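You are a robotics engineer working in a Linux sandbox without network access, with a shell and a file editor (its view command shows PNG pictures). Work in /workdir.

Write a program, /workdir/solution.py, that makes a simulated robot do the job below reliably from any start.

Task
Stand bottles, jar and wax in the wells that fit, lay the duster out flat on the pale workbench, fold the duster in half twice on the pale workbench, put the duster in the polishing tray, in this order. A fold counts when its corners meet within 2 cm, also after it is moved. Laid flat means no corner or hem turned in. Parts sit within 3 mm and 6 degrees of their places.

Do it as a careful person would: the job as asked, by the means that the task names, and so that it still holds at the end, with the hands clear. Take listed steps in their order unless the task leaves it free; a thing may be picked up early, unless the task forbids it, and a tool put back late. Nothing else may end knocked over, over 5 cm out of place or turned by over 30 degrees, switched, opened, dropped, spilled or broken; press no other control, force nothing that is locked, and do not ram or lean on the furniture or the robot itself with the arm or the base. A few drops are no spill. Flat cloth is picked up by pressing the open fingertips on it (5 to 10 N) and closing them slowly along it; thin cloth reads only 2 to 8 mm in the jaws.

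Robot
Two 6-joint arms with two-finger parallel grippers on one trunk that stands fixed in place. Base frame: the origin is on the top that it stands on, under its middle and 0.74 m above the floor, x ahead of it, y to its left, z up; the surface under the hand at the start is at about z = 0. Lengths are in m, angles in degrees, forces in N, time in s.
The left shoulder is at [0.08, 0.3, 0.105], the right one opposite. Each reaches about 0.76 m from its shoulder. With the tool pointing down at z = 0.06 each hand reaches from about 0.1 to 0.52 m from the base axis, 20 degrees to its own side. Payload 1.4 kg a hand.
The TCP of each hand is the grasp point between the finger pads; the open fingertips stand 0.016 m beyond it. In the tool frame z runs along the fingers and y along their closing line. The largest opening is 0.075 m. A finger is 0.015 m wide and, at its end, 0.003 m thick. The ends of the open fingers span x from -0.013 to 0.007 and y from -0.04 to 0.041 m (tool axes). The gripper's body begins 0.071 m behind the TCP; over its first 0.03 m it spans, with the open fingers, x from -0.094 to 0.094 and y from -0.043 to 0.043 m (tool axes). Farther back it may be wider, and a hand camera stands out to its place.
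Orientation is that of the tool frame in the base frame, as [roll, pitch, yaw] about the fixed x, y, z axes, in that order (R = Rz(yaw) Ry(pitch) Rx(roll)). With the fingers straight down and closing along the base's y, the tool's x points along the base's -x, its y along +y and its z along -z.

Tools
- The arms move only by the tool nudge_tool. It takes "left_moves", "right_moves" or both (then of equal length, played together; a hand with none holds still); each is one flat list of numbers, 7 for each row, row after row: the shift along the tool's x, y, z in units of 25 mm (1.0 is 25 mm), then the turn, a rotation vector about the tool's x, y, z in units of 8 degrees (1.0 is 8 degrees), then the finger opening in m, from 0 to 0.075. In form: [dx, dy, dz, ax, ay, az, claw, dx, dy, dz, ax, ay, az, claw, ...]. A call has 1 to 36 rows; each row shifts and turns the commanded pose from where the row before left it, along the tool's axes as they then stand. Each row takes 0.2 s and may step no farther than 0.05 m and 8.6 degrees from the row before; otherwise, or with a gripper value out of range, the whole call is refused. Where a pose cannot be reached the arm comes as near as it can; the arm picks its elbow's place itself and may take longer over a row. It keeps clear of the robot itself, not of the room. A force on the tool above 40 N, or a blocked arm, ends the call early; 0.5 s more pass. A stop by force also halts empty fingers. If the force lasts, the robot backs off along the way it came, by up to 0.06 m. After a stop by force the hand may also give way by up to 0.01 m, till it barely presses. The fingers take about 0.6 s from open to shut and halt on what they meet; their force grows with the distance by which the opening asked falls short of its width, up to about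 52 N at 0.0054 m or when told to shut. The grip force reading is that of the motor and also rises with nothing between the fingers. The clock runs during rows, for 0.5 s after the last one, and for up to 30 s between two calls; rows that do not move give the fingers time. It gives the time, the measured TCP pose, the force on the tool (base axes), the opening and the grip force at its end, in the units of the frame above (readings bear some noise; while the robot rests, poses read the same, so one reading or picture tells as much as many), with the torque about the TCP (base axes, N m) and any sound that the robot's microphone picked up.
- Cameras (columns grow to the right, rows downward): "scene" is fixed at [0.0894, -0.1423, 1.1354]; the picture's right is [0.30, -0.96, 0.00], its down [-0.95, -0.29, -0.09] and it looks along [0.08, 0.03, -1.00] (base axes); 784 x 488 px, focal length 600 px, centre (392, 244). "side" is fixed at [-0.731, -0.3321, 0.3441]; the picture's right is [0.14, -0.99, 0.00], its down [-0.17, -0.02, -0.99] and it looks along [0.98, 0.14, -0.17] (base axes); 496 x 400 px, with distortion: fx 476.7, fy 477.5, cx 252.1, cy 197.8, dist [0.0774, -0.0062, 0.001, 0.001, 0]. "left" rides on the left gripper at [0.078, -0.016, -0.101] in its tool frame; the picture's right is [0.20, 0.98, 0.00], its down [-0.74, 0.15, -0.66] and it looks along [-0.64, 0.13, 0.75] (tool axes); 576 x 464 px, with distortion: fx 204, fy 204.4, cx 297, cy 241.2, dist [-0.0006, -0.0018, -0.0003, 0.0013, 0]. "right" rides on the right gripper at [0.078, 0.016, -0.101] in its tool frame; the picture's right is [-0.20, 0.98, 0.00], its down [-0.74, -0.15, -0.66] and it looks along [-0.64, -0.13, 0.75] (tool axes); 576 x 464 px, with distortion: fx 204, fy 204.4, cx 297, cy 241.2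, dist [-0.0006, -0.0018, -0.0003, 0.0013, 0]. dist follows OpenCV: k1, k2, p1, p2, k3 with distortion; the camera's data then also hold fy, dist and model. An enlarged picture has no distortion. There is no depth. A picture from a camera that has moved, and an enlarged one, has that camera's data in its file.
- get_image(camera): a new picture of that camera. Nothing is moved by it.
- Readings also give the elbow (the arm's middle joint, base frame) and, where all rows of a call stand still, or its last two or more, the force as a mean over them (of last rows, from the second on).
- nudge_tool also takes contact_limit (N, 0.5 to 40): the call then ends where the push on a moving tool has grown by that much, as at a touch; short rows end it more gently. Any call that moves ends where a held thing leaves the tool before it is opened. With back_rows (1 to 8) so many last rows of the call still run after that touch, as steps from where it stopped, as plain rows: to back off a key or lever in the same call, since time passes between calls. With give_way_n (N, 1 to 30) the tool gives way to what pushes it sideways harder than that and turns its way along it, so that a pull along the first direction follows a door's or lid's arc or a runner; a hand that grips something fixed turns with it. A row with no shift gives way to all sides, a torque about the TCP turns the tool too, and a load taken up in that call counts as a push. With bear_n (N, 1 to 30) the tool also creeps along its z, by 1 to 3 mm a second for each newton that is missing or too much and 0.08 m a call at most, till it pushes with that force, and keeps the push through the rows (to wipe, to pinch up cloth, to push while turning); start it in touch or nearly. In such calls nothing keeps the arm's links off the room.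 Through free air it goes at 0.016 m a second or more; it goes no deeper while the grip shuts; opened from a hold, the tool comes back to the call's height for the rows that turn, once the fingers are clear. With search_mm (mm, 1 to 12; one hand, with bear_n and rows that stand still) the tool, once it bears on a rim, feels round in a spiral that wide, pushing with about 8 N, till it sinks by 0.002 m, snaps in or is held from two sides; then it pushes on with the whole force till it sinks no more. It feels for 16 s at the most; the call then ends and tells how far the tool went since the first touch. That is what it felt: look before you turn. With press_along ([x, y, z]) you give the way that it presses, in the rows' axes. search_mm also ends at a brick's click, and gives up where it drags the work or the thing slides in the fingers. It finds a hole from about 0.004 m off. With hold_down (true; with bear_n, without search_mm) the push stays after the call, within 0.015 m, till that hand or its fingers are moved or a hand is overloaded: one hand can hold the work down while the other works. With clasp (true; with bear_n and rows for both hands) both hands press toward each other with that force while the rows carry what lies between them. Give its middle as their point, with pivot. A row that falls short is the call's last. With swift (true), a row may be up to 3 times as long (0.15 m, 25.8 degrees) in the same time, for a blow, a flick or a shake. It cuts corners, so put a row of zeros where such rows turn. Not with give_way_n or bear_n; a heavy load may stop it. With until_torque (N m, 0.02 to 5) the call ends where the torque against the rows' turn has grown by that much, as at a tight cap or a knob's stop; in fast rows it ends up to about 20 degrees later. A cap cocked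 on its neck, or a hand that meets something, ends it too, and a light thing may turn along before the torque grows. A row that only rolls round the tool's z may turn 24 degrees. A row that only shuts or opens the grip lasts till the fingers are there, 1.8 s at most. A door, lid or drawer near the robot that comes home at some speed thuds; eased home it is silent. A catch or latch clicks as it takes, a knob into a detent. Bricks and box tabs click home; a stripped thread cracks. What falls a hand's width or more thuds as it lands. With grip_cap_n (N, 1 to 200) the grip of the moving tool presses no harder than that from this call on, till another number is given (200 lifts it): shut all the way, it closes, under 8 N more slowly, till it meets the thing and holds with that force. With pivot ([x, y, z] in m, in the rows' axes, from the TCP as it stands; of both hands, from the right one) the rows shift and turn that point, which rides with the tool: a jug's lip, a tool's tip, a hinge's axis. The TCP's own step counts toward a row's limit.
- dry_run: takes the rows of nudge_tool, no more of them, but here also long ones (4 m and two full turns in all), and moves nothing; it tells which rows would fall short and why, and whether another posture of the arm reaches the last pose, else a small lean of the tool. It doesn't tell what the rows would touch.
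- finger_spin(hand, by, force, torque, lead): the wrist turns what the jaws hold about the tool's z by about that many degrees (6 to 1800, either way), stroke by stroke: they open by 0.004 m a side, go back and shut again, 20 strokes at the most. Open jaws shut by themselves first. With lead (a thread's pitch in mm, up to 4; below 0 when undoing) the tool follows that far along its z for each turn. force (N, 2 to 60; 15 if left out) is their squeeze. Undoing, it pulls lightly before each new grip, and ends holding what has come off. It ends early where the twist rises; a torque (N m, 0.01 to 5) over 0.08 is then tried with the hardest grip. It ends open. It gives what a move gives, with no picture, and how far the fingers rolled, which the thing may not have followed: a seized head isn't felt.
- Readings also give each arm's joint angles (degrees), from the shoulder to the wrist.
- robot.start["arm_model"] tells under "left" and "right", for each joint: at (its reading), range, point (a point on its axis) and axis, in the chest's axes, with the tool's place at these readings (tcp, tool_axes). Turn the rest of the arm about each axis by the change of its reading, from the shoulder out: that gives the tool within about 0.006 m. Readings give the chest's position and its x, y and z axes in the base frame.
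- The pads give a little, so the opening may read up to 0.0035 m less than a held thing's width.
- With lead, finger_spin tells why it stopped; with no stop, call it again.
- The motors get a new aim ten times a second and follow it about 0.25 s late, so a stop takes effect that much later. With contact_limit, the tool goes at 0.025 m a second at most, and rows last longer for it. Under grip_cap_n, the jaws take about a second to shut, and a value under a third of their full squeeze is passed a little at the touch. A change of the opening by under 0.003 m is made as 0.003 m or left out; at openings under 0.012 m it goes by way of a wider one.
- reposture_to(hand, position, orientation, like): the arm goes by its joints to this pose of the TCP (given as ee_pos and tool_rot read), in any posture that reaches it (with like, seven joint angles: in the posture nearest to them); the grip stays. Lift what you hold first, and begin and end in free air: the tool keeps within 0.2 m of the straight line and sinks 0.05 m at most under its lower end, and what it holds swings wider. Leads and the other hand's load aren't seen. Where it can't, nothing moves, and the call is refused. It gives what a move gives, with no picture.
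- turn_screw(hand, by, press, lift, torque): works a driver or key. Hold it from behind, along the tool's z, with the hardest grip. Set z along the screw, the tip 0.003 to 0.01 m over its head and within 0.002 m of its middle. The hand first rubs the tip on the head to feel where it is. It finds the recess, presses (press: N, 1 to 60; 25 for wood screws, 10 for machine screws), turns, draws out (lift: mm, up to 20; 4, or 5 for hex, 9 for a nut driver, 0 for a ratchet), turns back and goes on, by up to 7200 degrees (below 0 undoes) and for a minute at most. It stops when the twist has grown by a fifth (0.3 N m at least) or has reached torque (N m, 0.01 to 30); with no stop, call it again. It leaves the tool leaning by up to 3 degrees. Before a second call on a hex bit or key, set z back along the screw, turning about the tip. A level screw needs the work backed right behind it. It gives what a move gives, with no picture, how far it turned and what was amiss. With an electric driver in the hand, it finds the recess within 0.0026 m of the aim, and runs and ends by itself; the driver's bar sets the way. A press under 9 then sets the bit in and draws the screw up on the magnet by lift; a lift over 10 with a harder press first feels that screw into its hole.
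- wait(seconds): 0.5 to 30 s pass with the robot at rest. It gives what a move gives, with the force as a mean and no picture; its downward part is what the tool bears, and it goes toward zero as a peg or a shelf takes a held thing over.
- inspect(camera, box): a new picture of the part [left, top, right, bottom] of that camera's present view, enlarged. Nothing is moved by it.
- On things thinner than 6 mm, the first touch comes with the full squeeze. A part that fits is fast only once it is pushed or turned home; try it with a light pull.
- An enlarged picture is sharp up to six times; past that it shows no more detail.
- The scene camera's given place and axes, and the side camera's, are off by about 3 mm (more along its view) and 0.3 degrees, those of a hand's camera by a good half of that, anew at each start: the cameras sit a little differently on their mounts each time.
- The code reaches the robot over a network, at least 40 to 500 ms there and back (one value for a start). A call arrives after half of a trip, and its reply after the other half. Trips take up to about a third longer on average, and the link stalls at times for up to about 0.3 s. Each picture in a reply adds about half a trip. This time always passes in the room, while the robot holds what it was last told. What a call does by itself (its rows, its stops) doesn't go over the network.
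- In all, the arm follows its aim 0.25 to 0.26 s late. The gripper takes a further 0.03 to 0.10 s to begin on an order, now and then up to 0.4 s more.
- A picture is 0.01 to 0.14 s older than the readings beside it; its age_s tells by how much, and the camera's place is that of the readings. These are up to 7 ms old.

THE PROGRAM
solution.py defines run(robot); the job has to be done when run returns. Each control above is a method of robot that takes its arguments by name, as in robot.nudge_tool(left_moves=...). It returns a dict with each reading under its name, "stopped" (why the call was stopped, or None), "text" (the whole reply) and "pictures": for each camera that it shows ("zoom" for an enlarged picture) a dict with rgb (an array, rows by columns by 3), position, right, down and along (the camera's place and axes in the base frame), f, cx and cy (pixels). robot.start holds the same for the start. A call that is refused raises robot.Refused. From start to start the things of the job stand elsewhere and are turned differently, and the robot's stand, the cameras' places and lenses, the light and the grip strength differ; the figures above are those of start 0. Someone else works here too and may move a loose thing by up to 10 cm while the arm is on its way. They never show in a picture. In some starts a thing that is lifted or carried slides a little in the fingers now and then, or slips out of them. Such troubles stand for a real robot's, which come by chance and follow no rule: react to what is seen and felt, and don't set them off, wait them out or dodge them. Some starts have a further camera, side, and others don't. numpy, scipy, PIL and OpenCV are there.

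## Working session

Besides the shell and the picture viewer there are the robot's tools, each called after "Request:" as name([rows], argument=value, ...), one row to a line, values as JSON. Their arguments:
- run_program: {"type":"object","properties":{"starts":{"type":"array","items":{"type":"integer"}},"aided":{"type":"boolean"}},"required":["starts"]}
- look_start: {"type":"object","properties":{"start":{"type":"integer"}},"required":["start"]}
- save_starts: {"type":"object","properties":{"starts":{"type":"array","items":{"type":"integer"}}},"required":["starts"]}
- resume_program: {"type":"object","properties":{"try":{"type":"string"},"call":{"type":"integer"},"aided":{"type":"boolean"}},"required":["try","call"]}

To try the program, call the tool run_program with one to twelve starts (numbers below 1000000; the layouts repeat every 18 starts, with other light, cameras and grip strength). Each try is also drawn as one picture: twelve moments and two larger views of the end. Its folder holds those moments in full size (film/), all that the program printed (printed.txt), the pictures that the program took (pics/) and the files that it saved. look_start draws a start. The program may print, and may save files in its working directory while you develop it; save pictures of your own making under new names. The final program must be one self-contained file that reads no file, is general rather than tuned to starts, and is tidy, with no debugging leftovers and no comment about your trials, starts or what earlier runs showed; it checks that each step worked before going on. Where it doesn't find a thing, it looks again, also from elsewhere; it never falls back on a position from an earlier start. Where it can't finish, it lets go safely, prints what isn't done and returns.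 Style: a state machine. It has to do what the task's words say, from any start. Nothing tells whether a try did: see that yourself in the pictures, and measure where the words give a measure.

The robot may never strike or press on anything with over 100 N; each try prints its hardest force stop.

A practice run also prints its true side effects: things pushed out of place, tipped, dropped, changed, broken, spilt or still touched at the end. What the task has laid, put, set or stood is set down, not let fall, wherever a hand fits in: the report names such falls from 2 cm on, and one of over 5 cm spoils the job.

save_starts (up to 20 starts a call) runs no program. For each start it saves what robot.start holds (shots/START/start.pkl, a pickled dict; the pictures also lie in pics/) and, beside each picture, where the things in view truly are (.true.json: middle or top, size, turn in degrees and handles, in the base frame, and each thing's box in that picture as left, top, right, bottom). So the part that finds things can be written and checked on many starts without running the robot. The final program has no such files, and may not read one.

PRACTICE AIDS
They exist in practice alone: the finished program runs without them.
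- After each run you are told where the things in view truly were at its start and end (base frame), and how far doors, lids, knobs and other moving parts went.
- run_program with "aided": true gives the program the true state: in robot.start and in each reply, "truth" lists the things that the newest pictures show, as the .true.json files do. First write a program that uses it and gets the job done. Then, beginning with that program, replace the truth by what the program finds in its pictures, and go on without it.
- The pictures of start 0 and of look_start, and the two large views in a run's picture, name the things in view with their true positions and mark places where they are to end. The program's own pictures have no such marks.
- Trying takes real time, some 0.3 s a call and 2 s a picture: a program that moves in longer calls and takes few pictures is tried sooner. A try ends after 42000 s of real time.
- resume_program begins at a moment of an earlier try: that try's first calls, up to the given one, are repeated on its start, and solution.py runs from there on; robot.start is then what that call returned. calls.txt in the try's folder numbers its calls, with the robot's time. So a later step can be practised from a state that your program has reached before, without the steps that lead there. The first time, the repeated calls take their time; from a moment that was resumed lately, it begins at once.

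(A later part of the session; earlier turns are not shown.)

```bash
cd /workdir && cat parts/55_wells.py parts/60_cloth.py
```

```text
# ------------------------------------------------------ standing the containers

LOW_CARRY, HIGH_CARRY, GRIP_FORCE = 0.028, 0.115, 20


def find_containers(room):
    """Measure the places of the tray and the containers, looking wider and from elsewhere if need be."""
    rig, tray = room.rig, room.tray
    missing = set(tray.find_containers(find_tray(room)))
    if missing:
        around = patch(tray.middle - 0.25, tray.middle + 0.25)
        room.clear_view(around)
        missing &= set(tray.find_containers(rig.close_up("scene", rig.scene, around)))
    for arm in rig.arms:
        if missing and arm.calibrated:
            missing &= set(tray.find_containers(look_at(room, arm, tray.outline(0.05))))
    if missing:
        raise Setback("not seen standing: " + ", ".join(thing.name for thing in missing))


class Errand:
    """The way on which one hand takes a container to its well: stops of the container's foot, and the hand's yaws."""

    def __init__(self, room, arm, thing, lean):
        self.room, self.arm, self.thing, self.lean = room, arm, thing, lean
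        self.wide, self.loose = 2 * thing.radius + 0.018, 2 * thing.radius + 0.008
        self.clear = (thing.height - thing.grip_height + 0.034) * UP
        self.stops, self.yaws = [], (0, 0)

    def pose(self, foot, yaw):
        return foot + self.thing.grip_height * UP, attitude(yaw, self.lean)

    def ease(self, foot, yaw, width):
        """How freely the arm stands in a pose, from 1 down; it cannot below 0."""
        q = self.arm.joints_for(*self.pose(foot, yaw))
        if slack(q) < 3:
            return -1.0
        gap = self.room.clearance(self.arm, q, width, touching=True, spare=self.thing, others=False)
        return min((slack(q) - 3) / 10, (gap - 0.002) / 0.015, 1.0)

    def yaws_at(self, foot, width):
        """The yaws with which the hand can go down round the container at a place, each with its ease."""
        bearing = self.arm.bearing(foot)
        eases = [(min(self.ease(foot + k * self.clear, yaw, width) for k in (0, 0.5, 1)), yaw)
                 for yaw in bearing + np.arange(-105, 106, 7.5)]
        return sorted(((ease - abs(yaw - bearing) / 500, yaw) for ease, yaw in eases if ease > 0), reverse=True)

    def course(self):
        """Foot places and yaws, a short way apart, from stop to stop."""
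        feet = [a + (b - a) * t for a, b in zip(self.stops, self.stops[1:])
                for t in np.linspace(0, 1, 2 + int(dist(a, b) / 0.015))[1:]]
        return list(zip(feet, np.linspace(*self.yaws, len(feet))))

    def free(self):
        """Whether hand and container pass all else on their course."""
        tray, thing = self.room.tray, self.thing
        others = [t for t in tray.containers if t is not thing]
        course = self.course()
        return (all(foot[2] > t.foot[2] + t.height + 0.01 or dist(foot[:2], t.foot[:2]) > t.radius + thing.radius + 0.012
                    for foot, _ in course for t in others)
                and all(self.ease(foot, yaw, 2 * thing.radius) > 0 for foot, yaw in course))

    def plan(self, height):
        """Choose stops and yaws for carrying at a height; gives the ease of the way, or None."""
        tray, thing = self.room.tray, self.thing
        start, goal = thing.foot, tray.well(thing)
        level = max(FLOOR + height, RIM_TOP + 0.014 if tray.gap(start) > 0 else 0)
        takes, puts = self.yaws_at(start, self.wide), self.yaws_at(goal, self.loose)
        pairs = sorted(itertools.product(takes[:8], puts[:8]), key=lambda p: abs(p[0][1] - p[1][1]) / 300 - p[0][0] - p[1][0])
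        detours = [[]] + [[place] for place in tray.to_base(patch((-0.08, -0.05), (0.08, 0.05), 3))]
        for (take, put), detour in itertools.product(pairs[:12:3], detours):
            self.stops, self.yaws = [vec(place[:2], level) for place in (start, *detour, goal)], (take[1], put[1])
            if self.free():
                return min(take[0], put[0])
        return None

    def take(self):
        arm, thing = self.arm, self.thing
        p, R = self.pose(thing.foot, self.yaws[0])
        self.room.make_way(arm, [arm.joints_for(*self.pose(foot + z, yaw)) for foot, yaw in self.course() for z in (0, self.clear)])
        self.room.travel(arm, arm.joints_for(p + self.clear, R), self.wide)
        arm.settle(p + self.clear, R)
        cam = hand_picture(self.room.rig, arm)
        place, shown = thing.fit_top(cam, np.dstack(tints(cam["rgb"], 0.6)), thing.foot + thing.height * UP)
        if shown < 0.35 or dist(place, thing.foot[:2]) > 0.005:
            raise Setback(f"the {thing.name} is not where it was")
        if arm.follow([(p, R)], step=0.015, contact_limit=10):
            raise Setback(f"the fingers met something at the {thing.name}")
        arm.settle(p, R)
        arm.hold(0.0, 3, grip_cap_n=GRIP_FORCE)
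        self.check_grip()

    def check_grip(self):
        self.arm.holding = abs(self.arm.reading("width") + 0.0015 - 2 * self.thing.radius) < 0.005
        if not self.arm.holding:
            raise Setback(f"the {self.thing.name} is not in the fingers")

    def carry(self, course):
        stopped = self.arm.follow([self.pose(*stop) for stop in course], step=0.02)
        self.check_grip()
        if stopped:
            raise Setback(f"the {self.thing.name} met something")

    def insert(self):
        """Lower the container into its well, feeling for it if it bears on the rim; tells whether it went in."""
        arm, well = self.arm, self.room.tray.well(self.thing)
        p, R = self.pose(well, self.yaws[1])
        down = (R.T @ -UP).tolist()
        arm.settle(p + 0.021 * UP, R)
        arm.follow([(p + 0.003 * UP, R)], step=0.005, contact_limit=8)
        for options in ({}, {"search_mm": 5}, {"search_mm": 8}):
            arm.hold(rows=5, bear_n=5, press_along=down, **options)
            if arm.pose()[0][2] < p[2] + 0.005:
                return True
        return False

    def let_go(self):
        self.arm.hold(self.loose, 2, grip_cap_n=200)
        self.arm.holding = False
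        self.room.rig.rise([self.arm], self.clear[2])

    def run(self):
        """Take the container to its well; if it does not go in, stand it where it was."""
        arm, thing = self.arm, self.thing
        course = [(self.stops[0], self.yaws[0])] + self.course()
        try:
            self.take()
            self.carry(course)
            if not self.insert():
                self.carry(course[::-1])
                raise Setback(f"the {thing.name} did not go into its well")
        finally:
            if arm.holding and arm.pose()[0][2] > FLOOR + thing.grip_height + 0.005:
                arm.shift((thing.grip_height - arm.pose()[0][2]) * UP, step=0.005, contact_limit=8)
            self.let_go()


def next_errand(room):
    """The errand for a container that is not yet in its well: low and upright if any can be."""
    waiting = [thing for thing in room.tray.containers if not room.tray.seated(thing)]
    for height, thing in itertools.product((LOW_CARRY, HIGH_CARRY), waiting):
        options = []
        for lean, arm in itertools.product((0, 12, -12, 24, 36), room.rig.arms):
            errand = Errand(room, arm, thing, lean)
            ease = errand.plan(height)
            if ease is not None:
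                options.append((ease - abs(lean) / 60, errand))
                if ease > 0.6:
                    break
        if options:
            return max(options, key=lambda option: option[0])[1]
    raise Setback("no container can be taken to its well")

# ------------------------------------------------------------ seeing the duster

SIDE = 0.356


class Tip:
    """A pointed place of the duster's outline, with the directions of its two flanks."""

    def __init__(self, index, place, rays):
        self.index, self.place, self.rays = index, place, rays
        self.inward = heading(rays[0] + rays[1])
        self.angle = abs(wrap(heading(rays[0]) - heading(rays[1])))


class Stretch:
    """A fairly straight part of the outline between two tips, and how well it lies along the weave."""

    def __init__(self, ends, outward, bulge, along_weave):
        self.ends, self.outward, self.bulge, self.along_weave = ends, outward, bulge, along_weave
        self.length = dist(ends[0].place, ends[1].place)
        self.middle = (ends[0].place + ends[1].place) / 2
        self.merit = (min(self.length, 0.34) / 0.1 + 2 * along_weave - bulge / 0.02
                      - sum(abs(tip.angle - 90) for tip in ends) / 60 - max(self.length - 0.37, 0) / 0.03)


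class Outline:
    """The duster as one picture shows it, laid out on the bench."""

    def __init__(self, cam, grid, searched, blocked, level=0.003):
        self.grid, places = grid, grid.places()
        self.rgb, seen = grid.picture(cam, level)
        self.seen = seen & (sample(blocked, project(cam, np.dstack([places, 0 * seen]))) == 0)
        cloth = (yellower_than_wood(self.rgb, self.seen) > 0.23) & seen & searched
        labels, _ = ndimage.label(ndimage.binary_opening(cloth, iterations=2))
        self.mask = ndimage.binary_fill_holes(labels == 1 + np.argmax(np.bincount(labels.ravel(), minlength=2)[1:]))
        self.share = self.mask.sum() * grid.cell ** 2 / SIDE ** 2
        if self.share < 0.015:
            raise Setback("the duster is not to be seen")
        contour = max(cv2.findContours(self.mask.astype(np.uint8), cv2.RETR_EXTERNAL, cv2.CHAIN_APPROX_NONE)[0], key=len)
        self.rim = grid.place(contour[:, 0, ::-1])
        self.cells = places[self.mask]
        self.middle = self.cells.mean(0)
        self.depth = ndimage.distance_transform_edt(self.mask) * grid.cell
        self.in_view = grid.read(ndimage.binary_erosion(self.seen, iterations=int(0.008 / grid.cell)), self.rim)

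    def tips(self):
        """The outline's pointed places that lie in plain view."""
        disc = np.hypot(*(np.indices((41, 41)) - 20)) * self.grid.cell < 0.025
        angles = 360 * self.grid.read(cv2.filter2D(self.mask.astype(np.float32), -1, disc / disc.sum()), self.rim) - 8
        tips = []
        for k in np.flatnonzero((angles == ndimage.minimum_filter1d(angles, 31, mode="wrap")) & (angles < 145) & self.in_view):
            flanks = [self.rim[(k + way * np.arange(5, 28)) % len(self.rim)] for way in (1, -1)]
            middles = [flank.mean(0) for flank in flanks]
            rays = [np.linalg.svd(flank - middle)[2][0] for flank, middle in zip(flanks, middles)]
            rays = [ray * np.sign(ray @ (middle - self.rim[k])) for ray, middle in zip(rays, middles)]
            apex = middles[0] + rays[0] * np.linalg.lstsq(np.transpose(rays), middles[1] - middles[0], rcond=None)[0][0]
            if all(dist(self.rim[k], tip.place) > 0.015 for tip in tips):
                tips.append(Tip(k, apex if dist(apex, self.rim[k]) < 0.007 else self.rim[k], rays))
        return tips

    def weave(self):
        """For each cell, the strength of the red check line through it times e to the 4i(its heading)."""
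        red = tints(self.rgb, 1.2)[1]
        xx, xy, yy = (cv2.Sobel(red, cv2.CV_32F, 2 - k, k, ksize=5) for k in (2, 1, 0))
        bend = (xx - yy + 2j * xy)[self.mask]
        strength = np.minimum(abs(bend), np.maximum(-(xx + yy)[self.mask], 0)) * (self.depth[self.mask] > 0.006)
        return np.maximum(strength - 2 * np.median(abs(bend)), 0) * np.exp(2j * np.angle(bend))

    def stretches(self):
        weave, found = self.weave(), []
        for a, b in itertools.permutations(self.tips(), 2):
            along, length = unit(b.place - a.place), dist(a.place, b.place)
            across = np.array([-along[1], along[0]])
            bulge = abs((np.roll(self.rim, -a.index, 0)[:(b.index - a.index) % len(self.rim) + 1] - a.place) @ across).max()
            if length > 0.11 and bulge < 0.06:
                run, depth = ((self.cells - a.place) @ np.column_stack([along, across])).T
                lines = weave[(run > 0) & (run < length) & (abs(depth) < 0.06)]
                match = (lines.sum() * np.exp(-4j * np.radians(heading(along)))).real / (abs(lines).sum() + 1e-9)
                found.append(Stretch((a, b), across * np.sign((a.place - self.middle) @ across), bulge, match))
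        return found

    def on_check_line(self, place, along):
        """The place moved sideways onto the red line that runs near it for some way along a direction."""
        offsets, across = np.arange(-0.014, 0.0141, 0.0005), toward(heading(along) + 90)
        places = place + offsets[:, None, None] * across + np.linspace(-0.005, 0.025, 15)[:, None] * along
        redness = sample(tints(self.rgb, 0.8)[1], self.grid.index(places)[..., ::-1] + 0.5).mean(1)
        return place + offsets[redness.argmax()] * across

    def edge_from(self, place, inward):
        """Where the cloth begins on a line through a place near its edge."""
        line = place + np.arange(-0.02, 0.03, 0.001)[:, None] * inward
        return line[self.grid.read(self.mask, line).argmax()]

    def spot(self, tip, yaw, width):
        """The place nearest to a tip where both open fingers come down on cloth, or None."""
        near = self.cells[np.linalg.norm(self.cells - tip.place, axis=1) < 0.06]
        soles = np.array([side * width / 2 * toward(yaw + 90) + end * 0.005 * toward(yaw) for side in (-1, 1) for end in (-1, 1)])
        near = near[self.grid.read(self.depth, near[:, None] + soles).min(1) > 0.008]
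        return near[np.linalg.norm(near - tip.place, axis=1).argmin()] if len(near) else None


class Sheet:
    """The four-sided figure that fits an outline best, and how far the outline strays from it."""

    def __init__(self, outline):
        rim = outline.rim
        centre, self.size, turn = cv2.minAreaRect(rim.astype(np.float32))
        corners = cv2.boxPoints((centre, self.size, turn)).astype(float)
        for _ in range(2):
            sides = []
            for a, b in zip(corners, np.roll(corners, -1, 0)):
                run, off = (rim - a) @ unit(b - a) / dist(a, b), (rim - a) @ toward(heading(b - a) + 90)
                near = rim[(run > 0.08) & (run < 0.92) & (abs(off) < 0.04)]
                line = cv2.fitLine((1000 * (near if len(near) > 10 else np.array([a, b]))).astype(np.float32), cv2.DIST_L1, 0, 0.01, 0.01)
                dx, dy, x, y = line.ravel()
                sides.append(vec(-dy, dx, (dy * x - dx * y) / 1000))
            crossings = np.cross(np.roll(sides, 1, 0), sides)
            corners = crossings[:, :2] / crossings[:, 2:]
        self.corners, following = corners, np.roll(corners, -1, 0)
        self.lengths = np.linalg.norm(following - corners, axis=1)
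        self.midpoints = (corners + following) / 2
        border = np.vstack([corners + (following - corners) * t for t in np.linspace(0, 1, 100)])
        gaps = np.linalg.norm(border[:, None] - rim, axis=2)
        self.stray = max(gaps.min(0).max(), gaps.min(1).max())
        self.whole, self.middle = outline.in_view.all(), corners.mean(0)

    def ends(self, way):
        """The midpoints of the two opposite sides that lie hindmost and foremost in a direction."""
        k = np.argmin(self.midpoints @ way)
        return self.midpoints[k], self.midpoints[k - 2]

    def fits(self, long, short, under, over, stray):
        """Whether it is a rectangle of these sides, within so much under and over, and the outline keeps to it."""
        excess = np.sort(self.lengths) - [short, short, long, long]
        return bool(self.whole and excess.min() > -under and excess.max() < over and self.stray < stray)


def outline_in(room, cam, low, high, cell=0.0015, level=0.003):
    """The outline of the duster within a rectangle of the bench, or None."""
    grid = Grid(low, high, cell)
    cells = np.dstack([grid.places(), np.full(grid.shape, level)]).reshape(-1, 3)
    behind = [hidden_by(cells, cam["position"], t.foot, t.radius + 0.007, t.height + 0.004) for t in room.tray.containers]
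    searched = ((cells[:, 0] < room.front + 0.04) & ~np.any(behind, 0)).reshape(grid.shape)
    blocked = room.arm_mask(cam) if cam["position"][2] > OVERHEAD else finger_mask(cam["rgb"])
    try:
        return Outline(cam, grid, searched, blocked, level)
    except Setback:
        return None


def search_duster(room):
    """The duster's rough outline, sought over all the bench: from above, past the arms, then with the hand cameras."""
    rig, bench = room.rig, ((-0.1, -0.9), (0.75, 0.9), 0.004, 0.015)

    def views():
        yield rig.picture("scene")
        room.clear_view(np.vstack([patch((0.1, y - 0.15), (0.45, y + 0.15)) for y in (-0.55, 0.55)]))
        yield rig.picture("scene")
        for y, arm in itertools.product((0.55, 0.1), rig.arms):
            yield look_at(room, arm, patch((0.1, arm.side * y - 0.15), (0.45, arm.side * y + 0.15)))

    for cam in views():
        outline = outline_in(room, cam, *bench)
        if outline:
            return outline
    raise Setback("the duster is not to be seen")


def see_duster(room, low, high, level=0.003):
    """The duster's outline, from an enlarged picture of where it should lie, or else of where it is found."""
    rig, low, high = room.rig, vec(low), vec(high)
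    for _ in range(3):
        room.clear_view(patch(low, high))
        cam = rig.close_up("scene", rig.scene, patch(low - 0.03, high + 0.03))
        room.survey(cam)
        outline = outline_in(room, cam, low - 0.03, high + 0.03, level=level)
        rim = (outline or search_duster(room)).rim
        if outline and outline.in_view.all():
            return outline
        covered = outline and (rim.min(0) > low).all() and (rim.max(0) < high).all()
        low, high = rim.min(0) - 0.04, rim.max(0) + 0.04
        if covered:
            break
    arm = rig.arms[0 if rim[:, 1].mean() > 0 else 1]
    other = outline_in(room, look_at(room, arm, patch(low, high)), low - 0.03, high + 0.03, level=level)
    if other and (other.in_view.all() or not outline):
        return other
    if not outline:
        raise Setback("the duster is not to be seen")
    return outline
```

```bash
cd /workdir && cat parts/70_hands.py parts/80_spread.py
```

```text
# ---------------------------------------------------------- handling the duster

HOVER, ELBOW_EASY = 0.05, 38


class Pinch:
    """A way to pinch cloth: where the open fingertips come down, and the hand's drift in closing.

    With a step, the finger toward which the hand drifts stands that much higher than the other.
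    """

    def __init__(self, arm, spot, yaw, lean, width, drift=(0, 0), step=0.0):
        self.arm, self.spot, self.yaw, self.lean, self.width, self.step = arm, spot, yaw, lean, width, step
        self.R, self.drift = attitude(yaw, lean), vec(drift, 0)
        self.end = spot + self.drift[:2]

    def pose(self, height=0.0, closed=0.0):
        """The tool's pose with the fingertips at a height and closed by a share of the way."""
        R = rot(np.cross(unit(self.drift), UP) * np.degrees(self.step / max(self.width * (1 - closed), 0.02))) @ self.R
        return vec(self.spot, height) + closed * self.drift - R @ FINGERTIP, R

    def postures(self):
        """Joint angles and openings: hovering, set down, and shut."""
        return [(self.arm.joints_for(*self.pose(z, closed)), self.width * (1 - closed)) for z, closed in ((HOVER, 0), (0, 0), (0, 1))]

    def balls(self):
        return [self.arm.spheres(q, width) for q, width in self.postures]


def closing(width, end=0.0, pace=0.004):
    """Openings, row by row, for pressing, then closing slowly; the last bit is one step, as the gripper needs."""
    return [width] * 10 + list(np.arange(width, max(end, 0.013) - 0.0005, -pace)) + [end] * (1 if end else 4)


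def downward(pinches):
    """The way down in the axes of the hands that make these pinches."""
    return unit(sum(pinch.R.T @ -UP for pinch in pinches)).tolist()


class Hands:
    """Pinching, carrying and laying cloth with one arm or both."""

    def __init__(self, room):
        self.room, self.rig = room, room.rig

    def holders(self):
        return [arm for arm in self.rig.arms if arm.holding]

    def pinches(self, arm, spot, yaw, width, drift=(0, 0)):
        """The pinches on a spot that an arm can make, by their lean about the closing line, upright first."""
        for lean in sorted(range(-45, 46, 5), key=abs):
            pinch = Pinch(arm, spot, yaw, lean, width, drift)
            if all(slack(q) > 3 for q, _ in pinch.postures) and all(
                    self.room.clearance(arm, q, w, touching=True, others=False) > 0.004 for q, w in pinch.postures):
                yield pinch

    @staticmethod
    def apart(both):
        return all(ball_gap(a, b) > 0.028 for a, b in itertools.product(*(pinch.balls for pinch in both)))

    def together(self, left, right):
        """Of the pinches open to the two hands, the most upright two that keep the arms apart, or None."""
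        return next(filter(self.apart, sorted(itertools.product(left, right), key=lambda both: sum(p.lean ** 2 for p in both))), None)

    def come_down(self, pinches):
        """Bring the open fingertips to just above the cloth."""
        rig, arms = self.rig, [pinch.arm for pinch in pinches]
        for pinch in pinches:
            self.room.make_way(pinch.arm, [q for q, _ in pinch.postures])
        for pinch in pinches:
            self.room.travel(pinch.arm, pinch.postures[0][0], pinch.width)
        rig.settle(arms, [pinch.pose(HOVER) for pinch in pinches], 0.004)
        if rig.follow(arms, [[pinch.pose(0.025) for pinch in pinches]], step=0.015):
            raise Setback("the fingers met something on their way down")
        rig.settle(arms, [pinch.pose(0.025) for pinch in pinches])
        rig.follow(arms, [[pinch.pose(0.007) for pinch in pinches]], step=0.008)

    def take(self, pinches):
        """Press the open fingertips on the cloth and close them slowly."""
        self.come_down(pinches)
        self.stroke(pinches, closing(pinches[0].width), 7)
        self.clamp(pinches, 0.008)

    def clamp(self, pinches, lift):
        """Squeeze with the full force, lift a little, and check that there is cloth between the fingers."""
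        rig, arms = self.rig, [pinch.arm for pinch in pinches]
        rig.hold(arms, rows=2, grip_cap_n=40)
        rig.rise(arms, lift, grip_cap_n=200)
        for arm, pinch in zip(arms, pinches):
            arm.attitude, arm.holding = (pinch.yaw, pinch.lean), arm.reading("width") > 0.001
        if not all(arm.holding for arm in arms):
            self.undo(pinches)
            rig.rise(arms, 0.04)
            raise Setback("a pinch took no cloth")

    def press(self, pinches, shares, widths, force):
        """Bear on the bench while the hands go through shares of their drift, with these openings."""
        arms = [pinch.arm for pinch in pinches]
        heights = [(p + R @ FINGERTIP)[2] for p, R in (arm.aimed() for arm in arms)]
        paths = [[pinch.arm.joints_for(*pinch.pose(z, share)) for share in shares] for pinch, z in zip(pinches, heights)]
        return self.rig.play(arms, paths, widths, bear_n=force, press_along=downward(pinches))

    def stroke(self, pinches, widths, force):
        """Bear on the bench while the opening runs through the widths and the hands drift along."""
        widths = np.array(widths)
        for _ in range(4):
            if not self.press(pinches, 1 - widths / pinches[0].width, widths, force):
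                break
            widths = widths[abs(widths - np.mean([pinch.arm.reading("width") for pinch in pinches])).argmin():]

    def undo(self, pinches):
        """Undo pinches on the bench: the opening fingers spread the gathered cloth again."""
        width = pinches[0].width
        self.rig.follow([pinch.arm for pinch in pinches], [[pinch.pose(0.006, 1) for pinch in pinches]], step=0.008)
        self.stroke(pinches, [0.0] * 8 + list(np.arange(0.013, width, 0.004)) + [width] * 2, 5)
        for pinch in pinches:
            pinch.arm.holding = False

    def push(self, pinches):
        """Slide lying cloth under the open fingertips, as far as the pinches drift."""
        self.come_down(pinches)
        steps = np.linspace(0, 1, 3 + int(np.linalg.norm(pinches[0].drift) / 0.008))
        self.press(pinches, vec([0] * 9, steps, 1, 1), None, 5)
        self.rig.rise([pinch.arm for pinch in pinches], 0.04)

    def let_go(self, arms, width=0.03):
        self.rig.hold(arms, width, 2)
        for arm in arms:
            arm.holding = False
        self.rig.rise(arms, 0.04)

    def pose(self, arm, tip, roll, lean, liked=0):
        """The pose with the fingertips at a place whose outward pitch is nearest to the liked one."""
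        for pitch in sorted(range(-30, 100, 2), key=lambda pitch: abs(pitch - liked)):
            R = rot_z(arm.bearing(tip)) @ rot_y(-pitch) @ attitude(roll, lean)
            q = arm.joints_for(tip - R @ FINGERTIP, R)
            if slack(q) > 4 and q[2] > ELBOW_EASY and self.room.clearance(arm, q, 0.0, touching=True, others=False) > 0.004:
                return tip - R @ FINGERTIP, R
        raise Setback(f"the {arm.name} hand cannot get to {np.round(tip, 2)}")

    def course(self, arms, stations):
        """The arms' poses, a short way apart, through stations that give (x, y, z, yaw, lean) for each fingertip."""
        stops = np.array([[vec(at[:3], wrap(at[3] - arm.bearing(at)), at[4]) for arm, at in zip(arms, station)]
                          for station in stations])
        poses = []
        for last, move in zip(stops, np.diff(stops, axis=0)):
            count = int(1 + max(np.linalg.norm(move[:, :3], axis=1).max() / 0.05, abs(move[:, 3]).max() / 15))
            for k in range(1, count + 1):
                poses.append(self.poses(arms, last + move * k / count))
        return poses

    def poses(self, arms, stop):
        """Poses for (x, y, z, roll, lean) of each hand; two hands pitch as far as it takes to keep them apart."""
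        for pitch in range(0, 61, 6):
            poses = [self.pose(arm, at[:3], np.clip(at[3], -105, 105), at[4], pitch) for arm, at in zip(arms, stop)]
            if len(arms) == 1 or self.gap([arm.joints_for(*pose) for arm, pose in zip(arms, poses)]) > 0.025:
                return poses
        raise Setback("the arms would meet")

    def gap(self, joints, width=0.0):
        return ball_gap(*(arm.spheres(q, width) for arm, q in zip(self.rig.arms, joints)))

    def carry(self, arms, stations, step=0.03):
        paths = lines(arms, self.course(arms, [[vec(arm.tip(), arm.attitude) for arm in arms], *stations]), step, 6)
        if len(arms) == 1:
            self.room.make_way(arms[0], paths[0][::3])
        self.run(arms, paths)
        for arm, at in zip(arms, stations[-1]):
            arm.attitude = at[3:]

    def run(self, arms, paths, **options):
        stopped = self.rig.play(arms, paths, **options)
        for arm in arms:
            arm.holding = arm.holding and arm.reading("width") > 0.001
        if stopped or not all(arm.holding for arm in arms):
            raise Setback(stopped or "the duster slipped out of the fingers")

    def shake(self, arms, times):
        """Jerk the hanging cloth up and down so that its tangles drop out."""
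        poses = [arm.aimed() for arm in arms]
        drops = (0.06, 0.0) * times + (0.0,) * 4
        self.run(arms, [[arm.joints_for(p - drop * UP, R) for drop in drops] for arm, (p, R) in zip(arms, poses)], swift=True)


# --------------------------------------------------------- spreading the duster

PINCH, TAUT, NEAR_HEM = 0.05, 0.37, 0.145


def bar(middle, z, span, yaws, turn=0.0, leans=(0, 0)):
    """A station for both hands, a span apart on a line that is turned from the y axis."""
    return [vec(middle + side * span / 2 * toward(90 + turn), z, yaw + turn, lean)
            for side, yaw, lean in zip((1, -1), yaws, leans)]


class Pair:
    """Two pinches and the way on which they lift the cloth until it hangs across the robot's front."""

    def __init__(self, pinches, turn, centre_y):
        self.pinches, self.turn, self.centre_y = pinches, turn, centre_y
        self.yaws = [pinch.yaw - turn for pinch in pinches]
        line = pinches[0].end - pinches[1].end
        self.span = np.linalg.norm(line) - 0.004
        middle, goal, slant = pinches[1].end + line / 2, vec(0.37, centre_y), wrap(heading(line) - 90)
        self.lift = [bar(middle + (goal - middle) * t, 0.06 + 0.2 * t, self.span, [y + (turn - slant) * (1 - t) for y in self.yaws],
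                         slant * (1 - t), [pinch.lean * (1 - t) for pinch in pinches]) for t in np.linspace(0, 1, 5)]

    def at(self, x, z):
        return bar(vec(x, self.centre_y), z, self.span, self.yaws)


class Spreader:
    """Gets the duster flat by lifting it again and again by two tips of its outline and laying it out."""

    def __init__(self, hands):
        self.hands, self.room, self.rig = hands, hands.room, hands.rig
        self.random = np.random.default_rng(0)
        self.centre_y = 0.03 * self.room.open_side
        self.laid_outward = False

    def tip_pinches(self, arm, outline, tip, turn):
        """The pinches that an arm can make at a tip, each with its cost."""
        options = []
        for yaw, cost in ((-90, 0), (-45, 0.5), (0, 0.7), (45, 1.2)):
            yaw = turn + arm.side * yaw
            spot, closing = outline.spot(tip, yaw, PINCH), toward(yaw + 90)
            if spot is not None:
                drift = PINCH / 2 * np.clip(2 * closing @ toward(tip.inward), -1, 1) * closing
                options += [(cost + abs(pinch.lean) / 30 + dist(spot, tip.place) / 0.02, pinch)
                            for pinch in self.hands.pinches(arm, spot, yaw, PINCH, drift)]
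        return options

    def plan_pair(self, outline, stretch):
        """The best way for the two hands to take a stretch by its ends, or None."""
        hands, options = self.hands, []
        for tips in (stretch.ends, stretch.ends[::-1]):
            turn = wrap(heading(tips[0].place - tips[1].place) - 90)
            if abs(turn) < 110:
                choices = [self.tip_pinches(arm, outline, tip, turn) for arm, tip in zip(self.rig.arms, tips)]
                cost = abs(turn) / 45 + 2 * (outline.share > 0.8) * (stretch.outward @ toward(turn) > 0)
                options += [(a + b + cost, turn, left, right) for (a, left), (b, right) in itertools.product(*choices)]
        options = (option for option in sorted(options, key=lambda option: option[0]) if hands.apart(option[2:]))
        for _, turn, *pinches in itertools.islice(options, 4):
            pair = Pair(pinches, turn, self.centre_y)
            try:
                hands.course(self.rig.arms, [[vec(p.end, 0.01, p.yaw, p.lean) for p in pinches], *pair.lift, pair.at(0.24, 0.03)])
                return pair
            except Setback:
                continue
        return None

    def step(self, outline):
        """Lift and lay the duster once, in the way that promises most."""
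        def merit(stretch):
            return stretch.merit - 2 * self.laid_outward * stretch.outward[0] + self.random.normal(0, 0.2)

        for stretch in sorted(outline.stretches(), key=merit, reverse=True)[:10]:
            pair = self.plan_pair(outline, stretch)
            if pair:
                self.laid_outward = False
                flipped = stretch.outward @ toward(pair.turn) > 0
                self.hands.take(pair.pinches)
                self.hang(pair)
                if flipped and outline.share > 0.7 and pair.span > 0.28:
                    return self.lay_outward(pair)
                return self.lay_inward(pair, not flipped and pair.span > 0.26)
        self.laid_outward = False
        return self.toss(outline)

    def hang(self, pair):
        """Lift the cloth, draw it taut between the hands, and shake it out."""
        hands, arms = self.hands, self.rig.arms
        hands.carry(arms, [*pair.lift, pair.at(0.43, 0.42)])
        reached = pair.span
        while reached > pair.span - 0.015 and pair.span < TAUT:
            pair.span += 0.025
            hands.carry(arms, [pair.at(0.43, 0.42)])
            reached = dist(arms[0].tip(), arms[1].tip())
        pair.span = reached + 0.004
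        hands.carry(arms, [pair.at(0.43, 0.42)])
        hands.shake(arms, 3)

    def lay_outward(self, pair):
        """Lay the cloth away from the robot, which leaves its free hem flat and near."""
        end = min(self.room.front - 0.04, 0.56)
        stations = (0.29, 0.36), (0.28, 0.325), (0.42, 0.25), (end, 0.1), (end, 0.02)
        self.hands.carry(self.rig.arms, [pair.at(*station) for station in stations])
        self.hands.let_go(self.rig.arms)
        self.laid_outward = True

    def lay_inward(self, pair, gently):
        """Draw the cloth toward the robot, over the bench's edge if there is one, which opens what is folded under."""
        hands, arms, front = self.hands, self.rig.arms, self.room.front
        end = NEAR_HEM + PINCH + 0.008
        stations = [(front + 0.06, 0.35), (front + 0.07, 0.2), (front - 0.05, 0.1), (front - 0.15, 0.06)]
        if front > 0.64:
            stations = [(0.63, 0.36), (0.63, 0.325), (0.42, 0.21)]
        hands.carry(arms, [pair.at(*station) for station in (*stations, (end + 0.07, 0.045))])
        landing = gently and hands.together(*(
            hands.pinches(arm, at[:2] - drift, at[3], PINCH, drift) for arm, at, pinch in zip(arms, pair.at(end, 0), pair.pinches)
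            for drift in [(rot_z(-pair.turn) @ pinch.drift)[:2]]))
        if landing:
            self.land(landing)
        else:
            hands.carry(arms, [pair.at(end, 0.015)])
            hands.let_go(arms)

    def land(self, pinches):
        """Set held corners down so that they point the right way, unroll them, and draw the hem straight."""
        rig, arms = self.rig, self.rig.arms

        def pose(pinch, back, z, tilt):
            poses = ((vec(pinch.end + [back, 0], z) - R @ FINGERTIP, R) for R in (rot_y(t) @ pinch.R for t in range(tilt, -1, -4)))
            return next((pose for pose in poses if slack(pinch.arm.joints_for(*pose)) > 2), pinch.pose(z, 1))

        stations = (0.022, 0.035, 28), (0.012, 0.01, 28), (0, 0.007, 0)
        self.hands.run(arms, lines(arms, [[pose(pinch, *station) for pinch in pinches] for station in stations], 0.01, 5))
        self.hands.undo(pinches)
        rig.follow(arms, [[(p + [-0.015, arm.side * 0.008, 0], R) for arm in arms for p, R in [arm.aimed()]]], step=0.005,
                   bear_n=5, press_along=downward(pinches))
        rig.rise(arms, 0.04)
        overhang = NEAR_HEM + SIDE + 0.008 - self.room.front
        if overhang > 0.004:
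            self.draw_in(vec(-overhang, -0.4 * overhang * self.room.open_side))

    def draw_in(self, way):
        """Slide the flat cloth toward the robot, where the bench is too short for it."""
        both = self.hands.together(*(
            [pinch for yaw in (0, -45, -90) for pinch in self.hands.pinches(
                arm, vec(NEAR_HEM + 0.05, self.centre_y + arm.side * 0.12), arm.side * yaw, 0.04, way)] for arm in self.rig.arms))
        if both:
            self.hands.push(both)

    def toss(self, outline):
        """Lift the duster with one hand, shake it out, and lay it down between the arms."""
        hands, side = self.hands, 1 if outline.middle[1] > -0.1 * self.room.open_side else -1
        arm = self.rig.arms[side < 0]
        room_for_fingers = np.minimum(outline.depth[outline.mask], 0.03) + np.minimum(self.room.grid.read(self.room.clutter_gap, outline.cells), 0.1) / 3
        merits = room_for_fingers + self.random.uniform(0, 0.006, len(outline.cells))
        pinches = (pinch for spot in outline.cells[np.argsort(-merits)[:4000:40]] for turn in (0, 45, -45, 90, -90)
                   for pinch in hands.pinches(arm, spot, arm.bearing(spot) + turn, 0.06))
        pinch = next(pinches, None)
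        if pinch is None:
            raise Setback("no place on the duster is within reach")
        hands.take([pinch])
        roll, start = pinch.yaw - arm.bearing(pinch.spot), pinch.spot
        raised = arm.axis[:2] + max(arm.radius(start), 0.3) * toward(arm.bearing(start))

        def station(place, z):
            return [vec(place, z, arm.bearing(place) + roll, 0)]

        swing = [arm.axis[:2] + 0.42 * toward(angle) for angle in np.linspace(arm.bearing(start), -50 * side, 5)]
        hands.carry([arm], [[vec(start, 0.12, pinch.yaw, pinch.lean)], station(raised, 0.33), *(station(place, 0.55) for place in swing)])
        hands.shake([arm], 3)
        hands.carry([arm], [station(vec(0.33, self.centre_y + y * side), z) for y, z in ((-0.12, 0.5), (-0.11, 0.3), (0.14, 0.03))])
        hands.let_go([arm])
```

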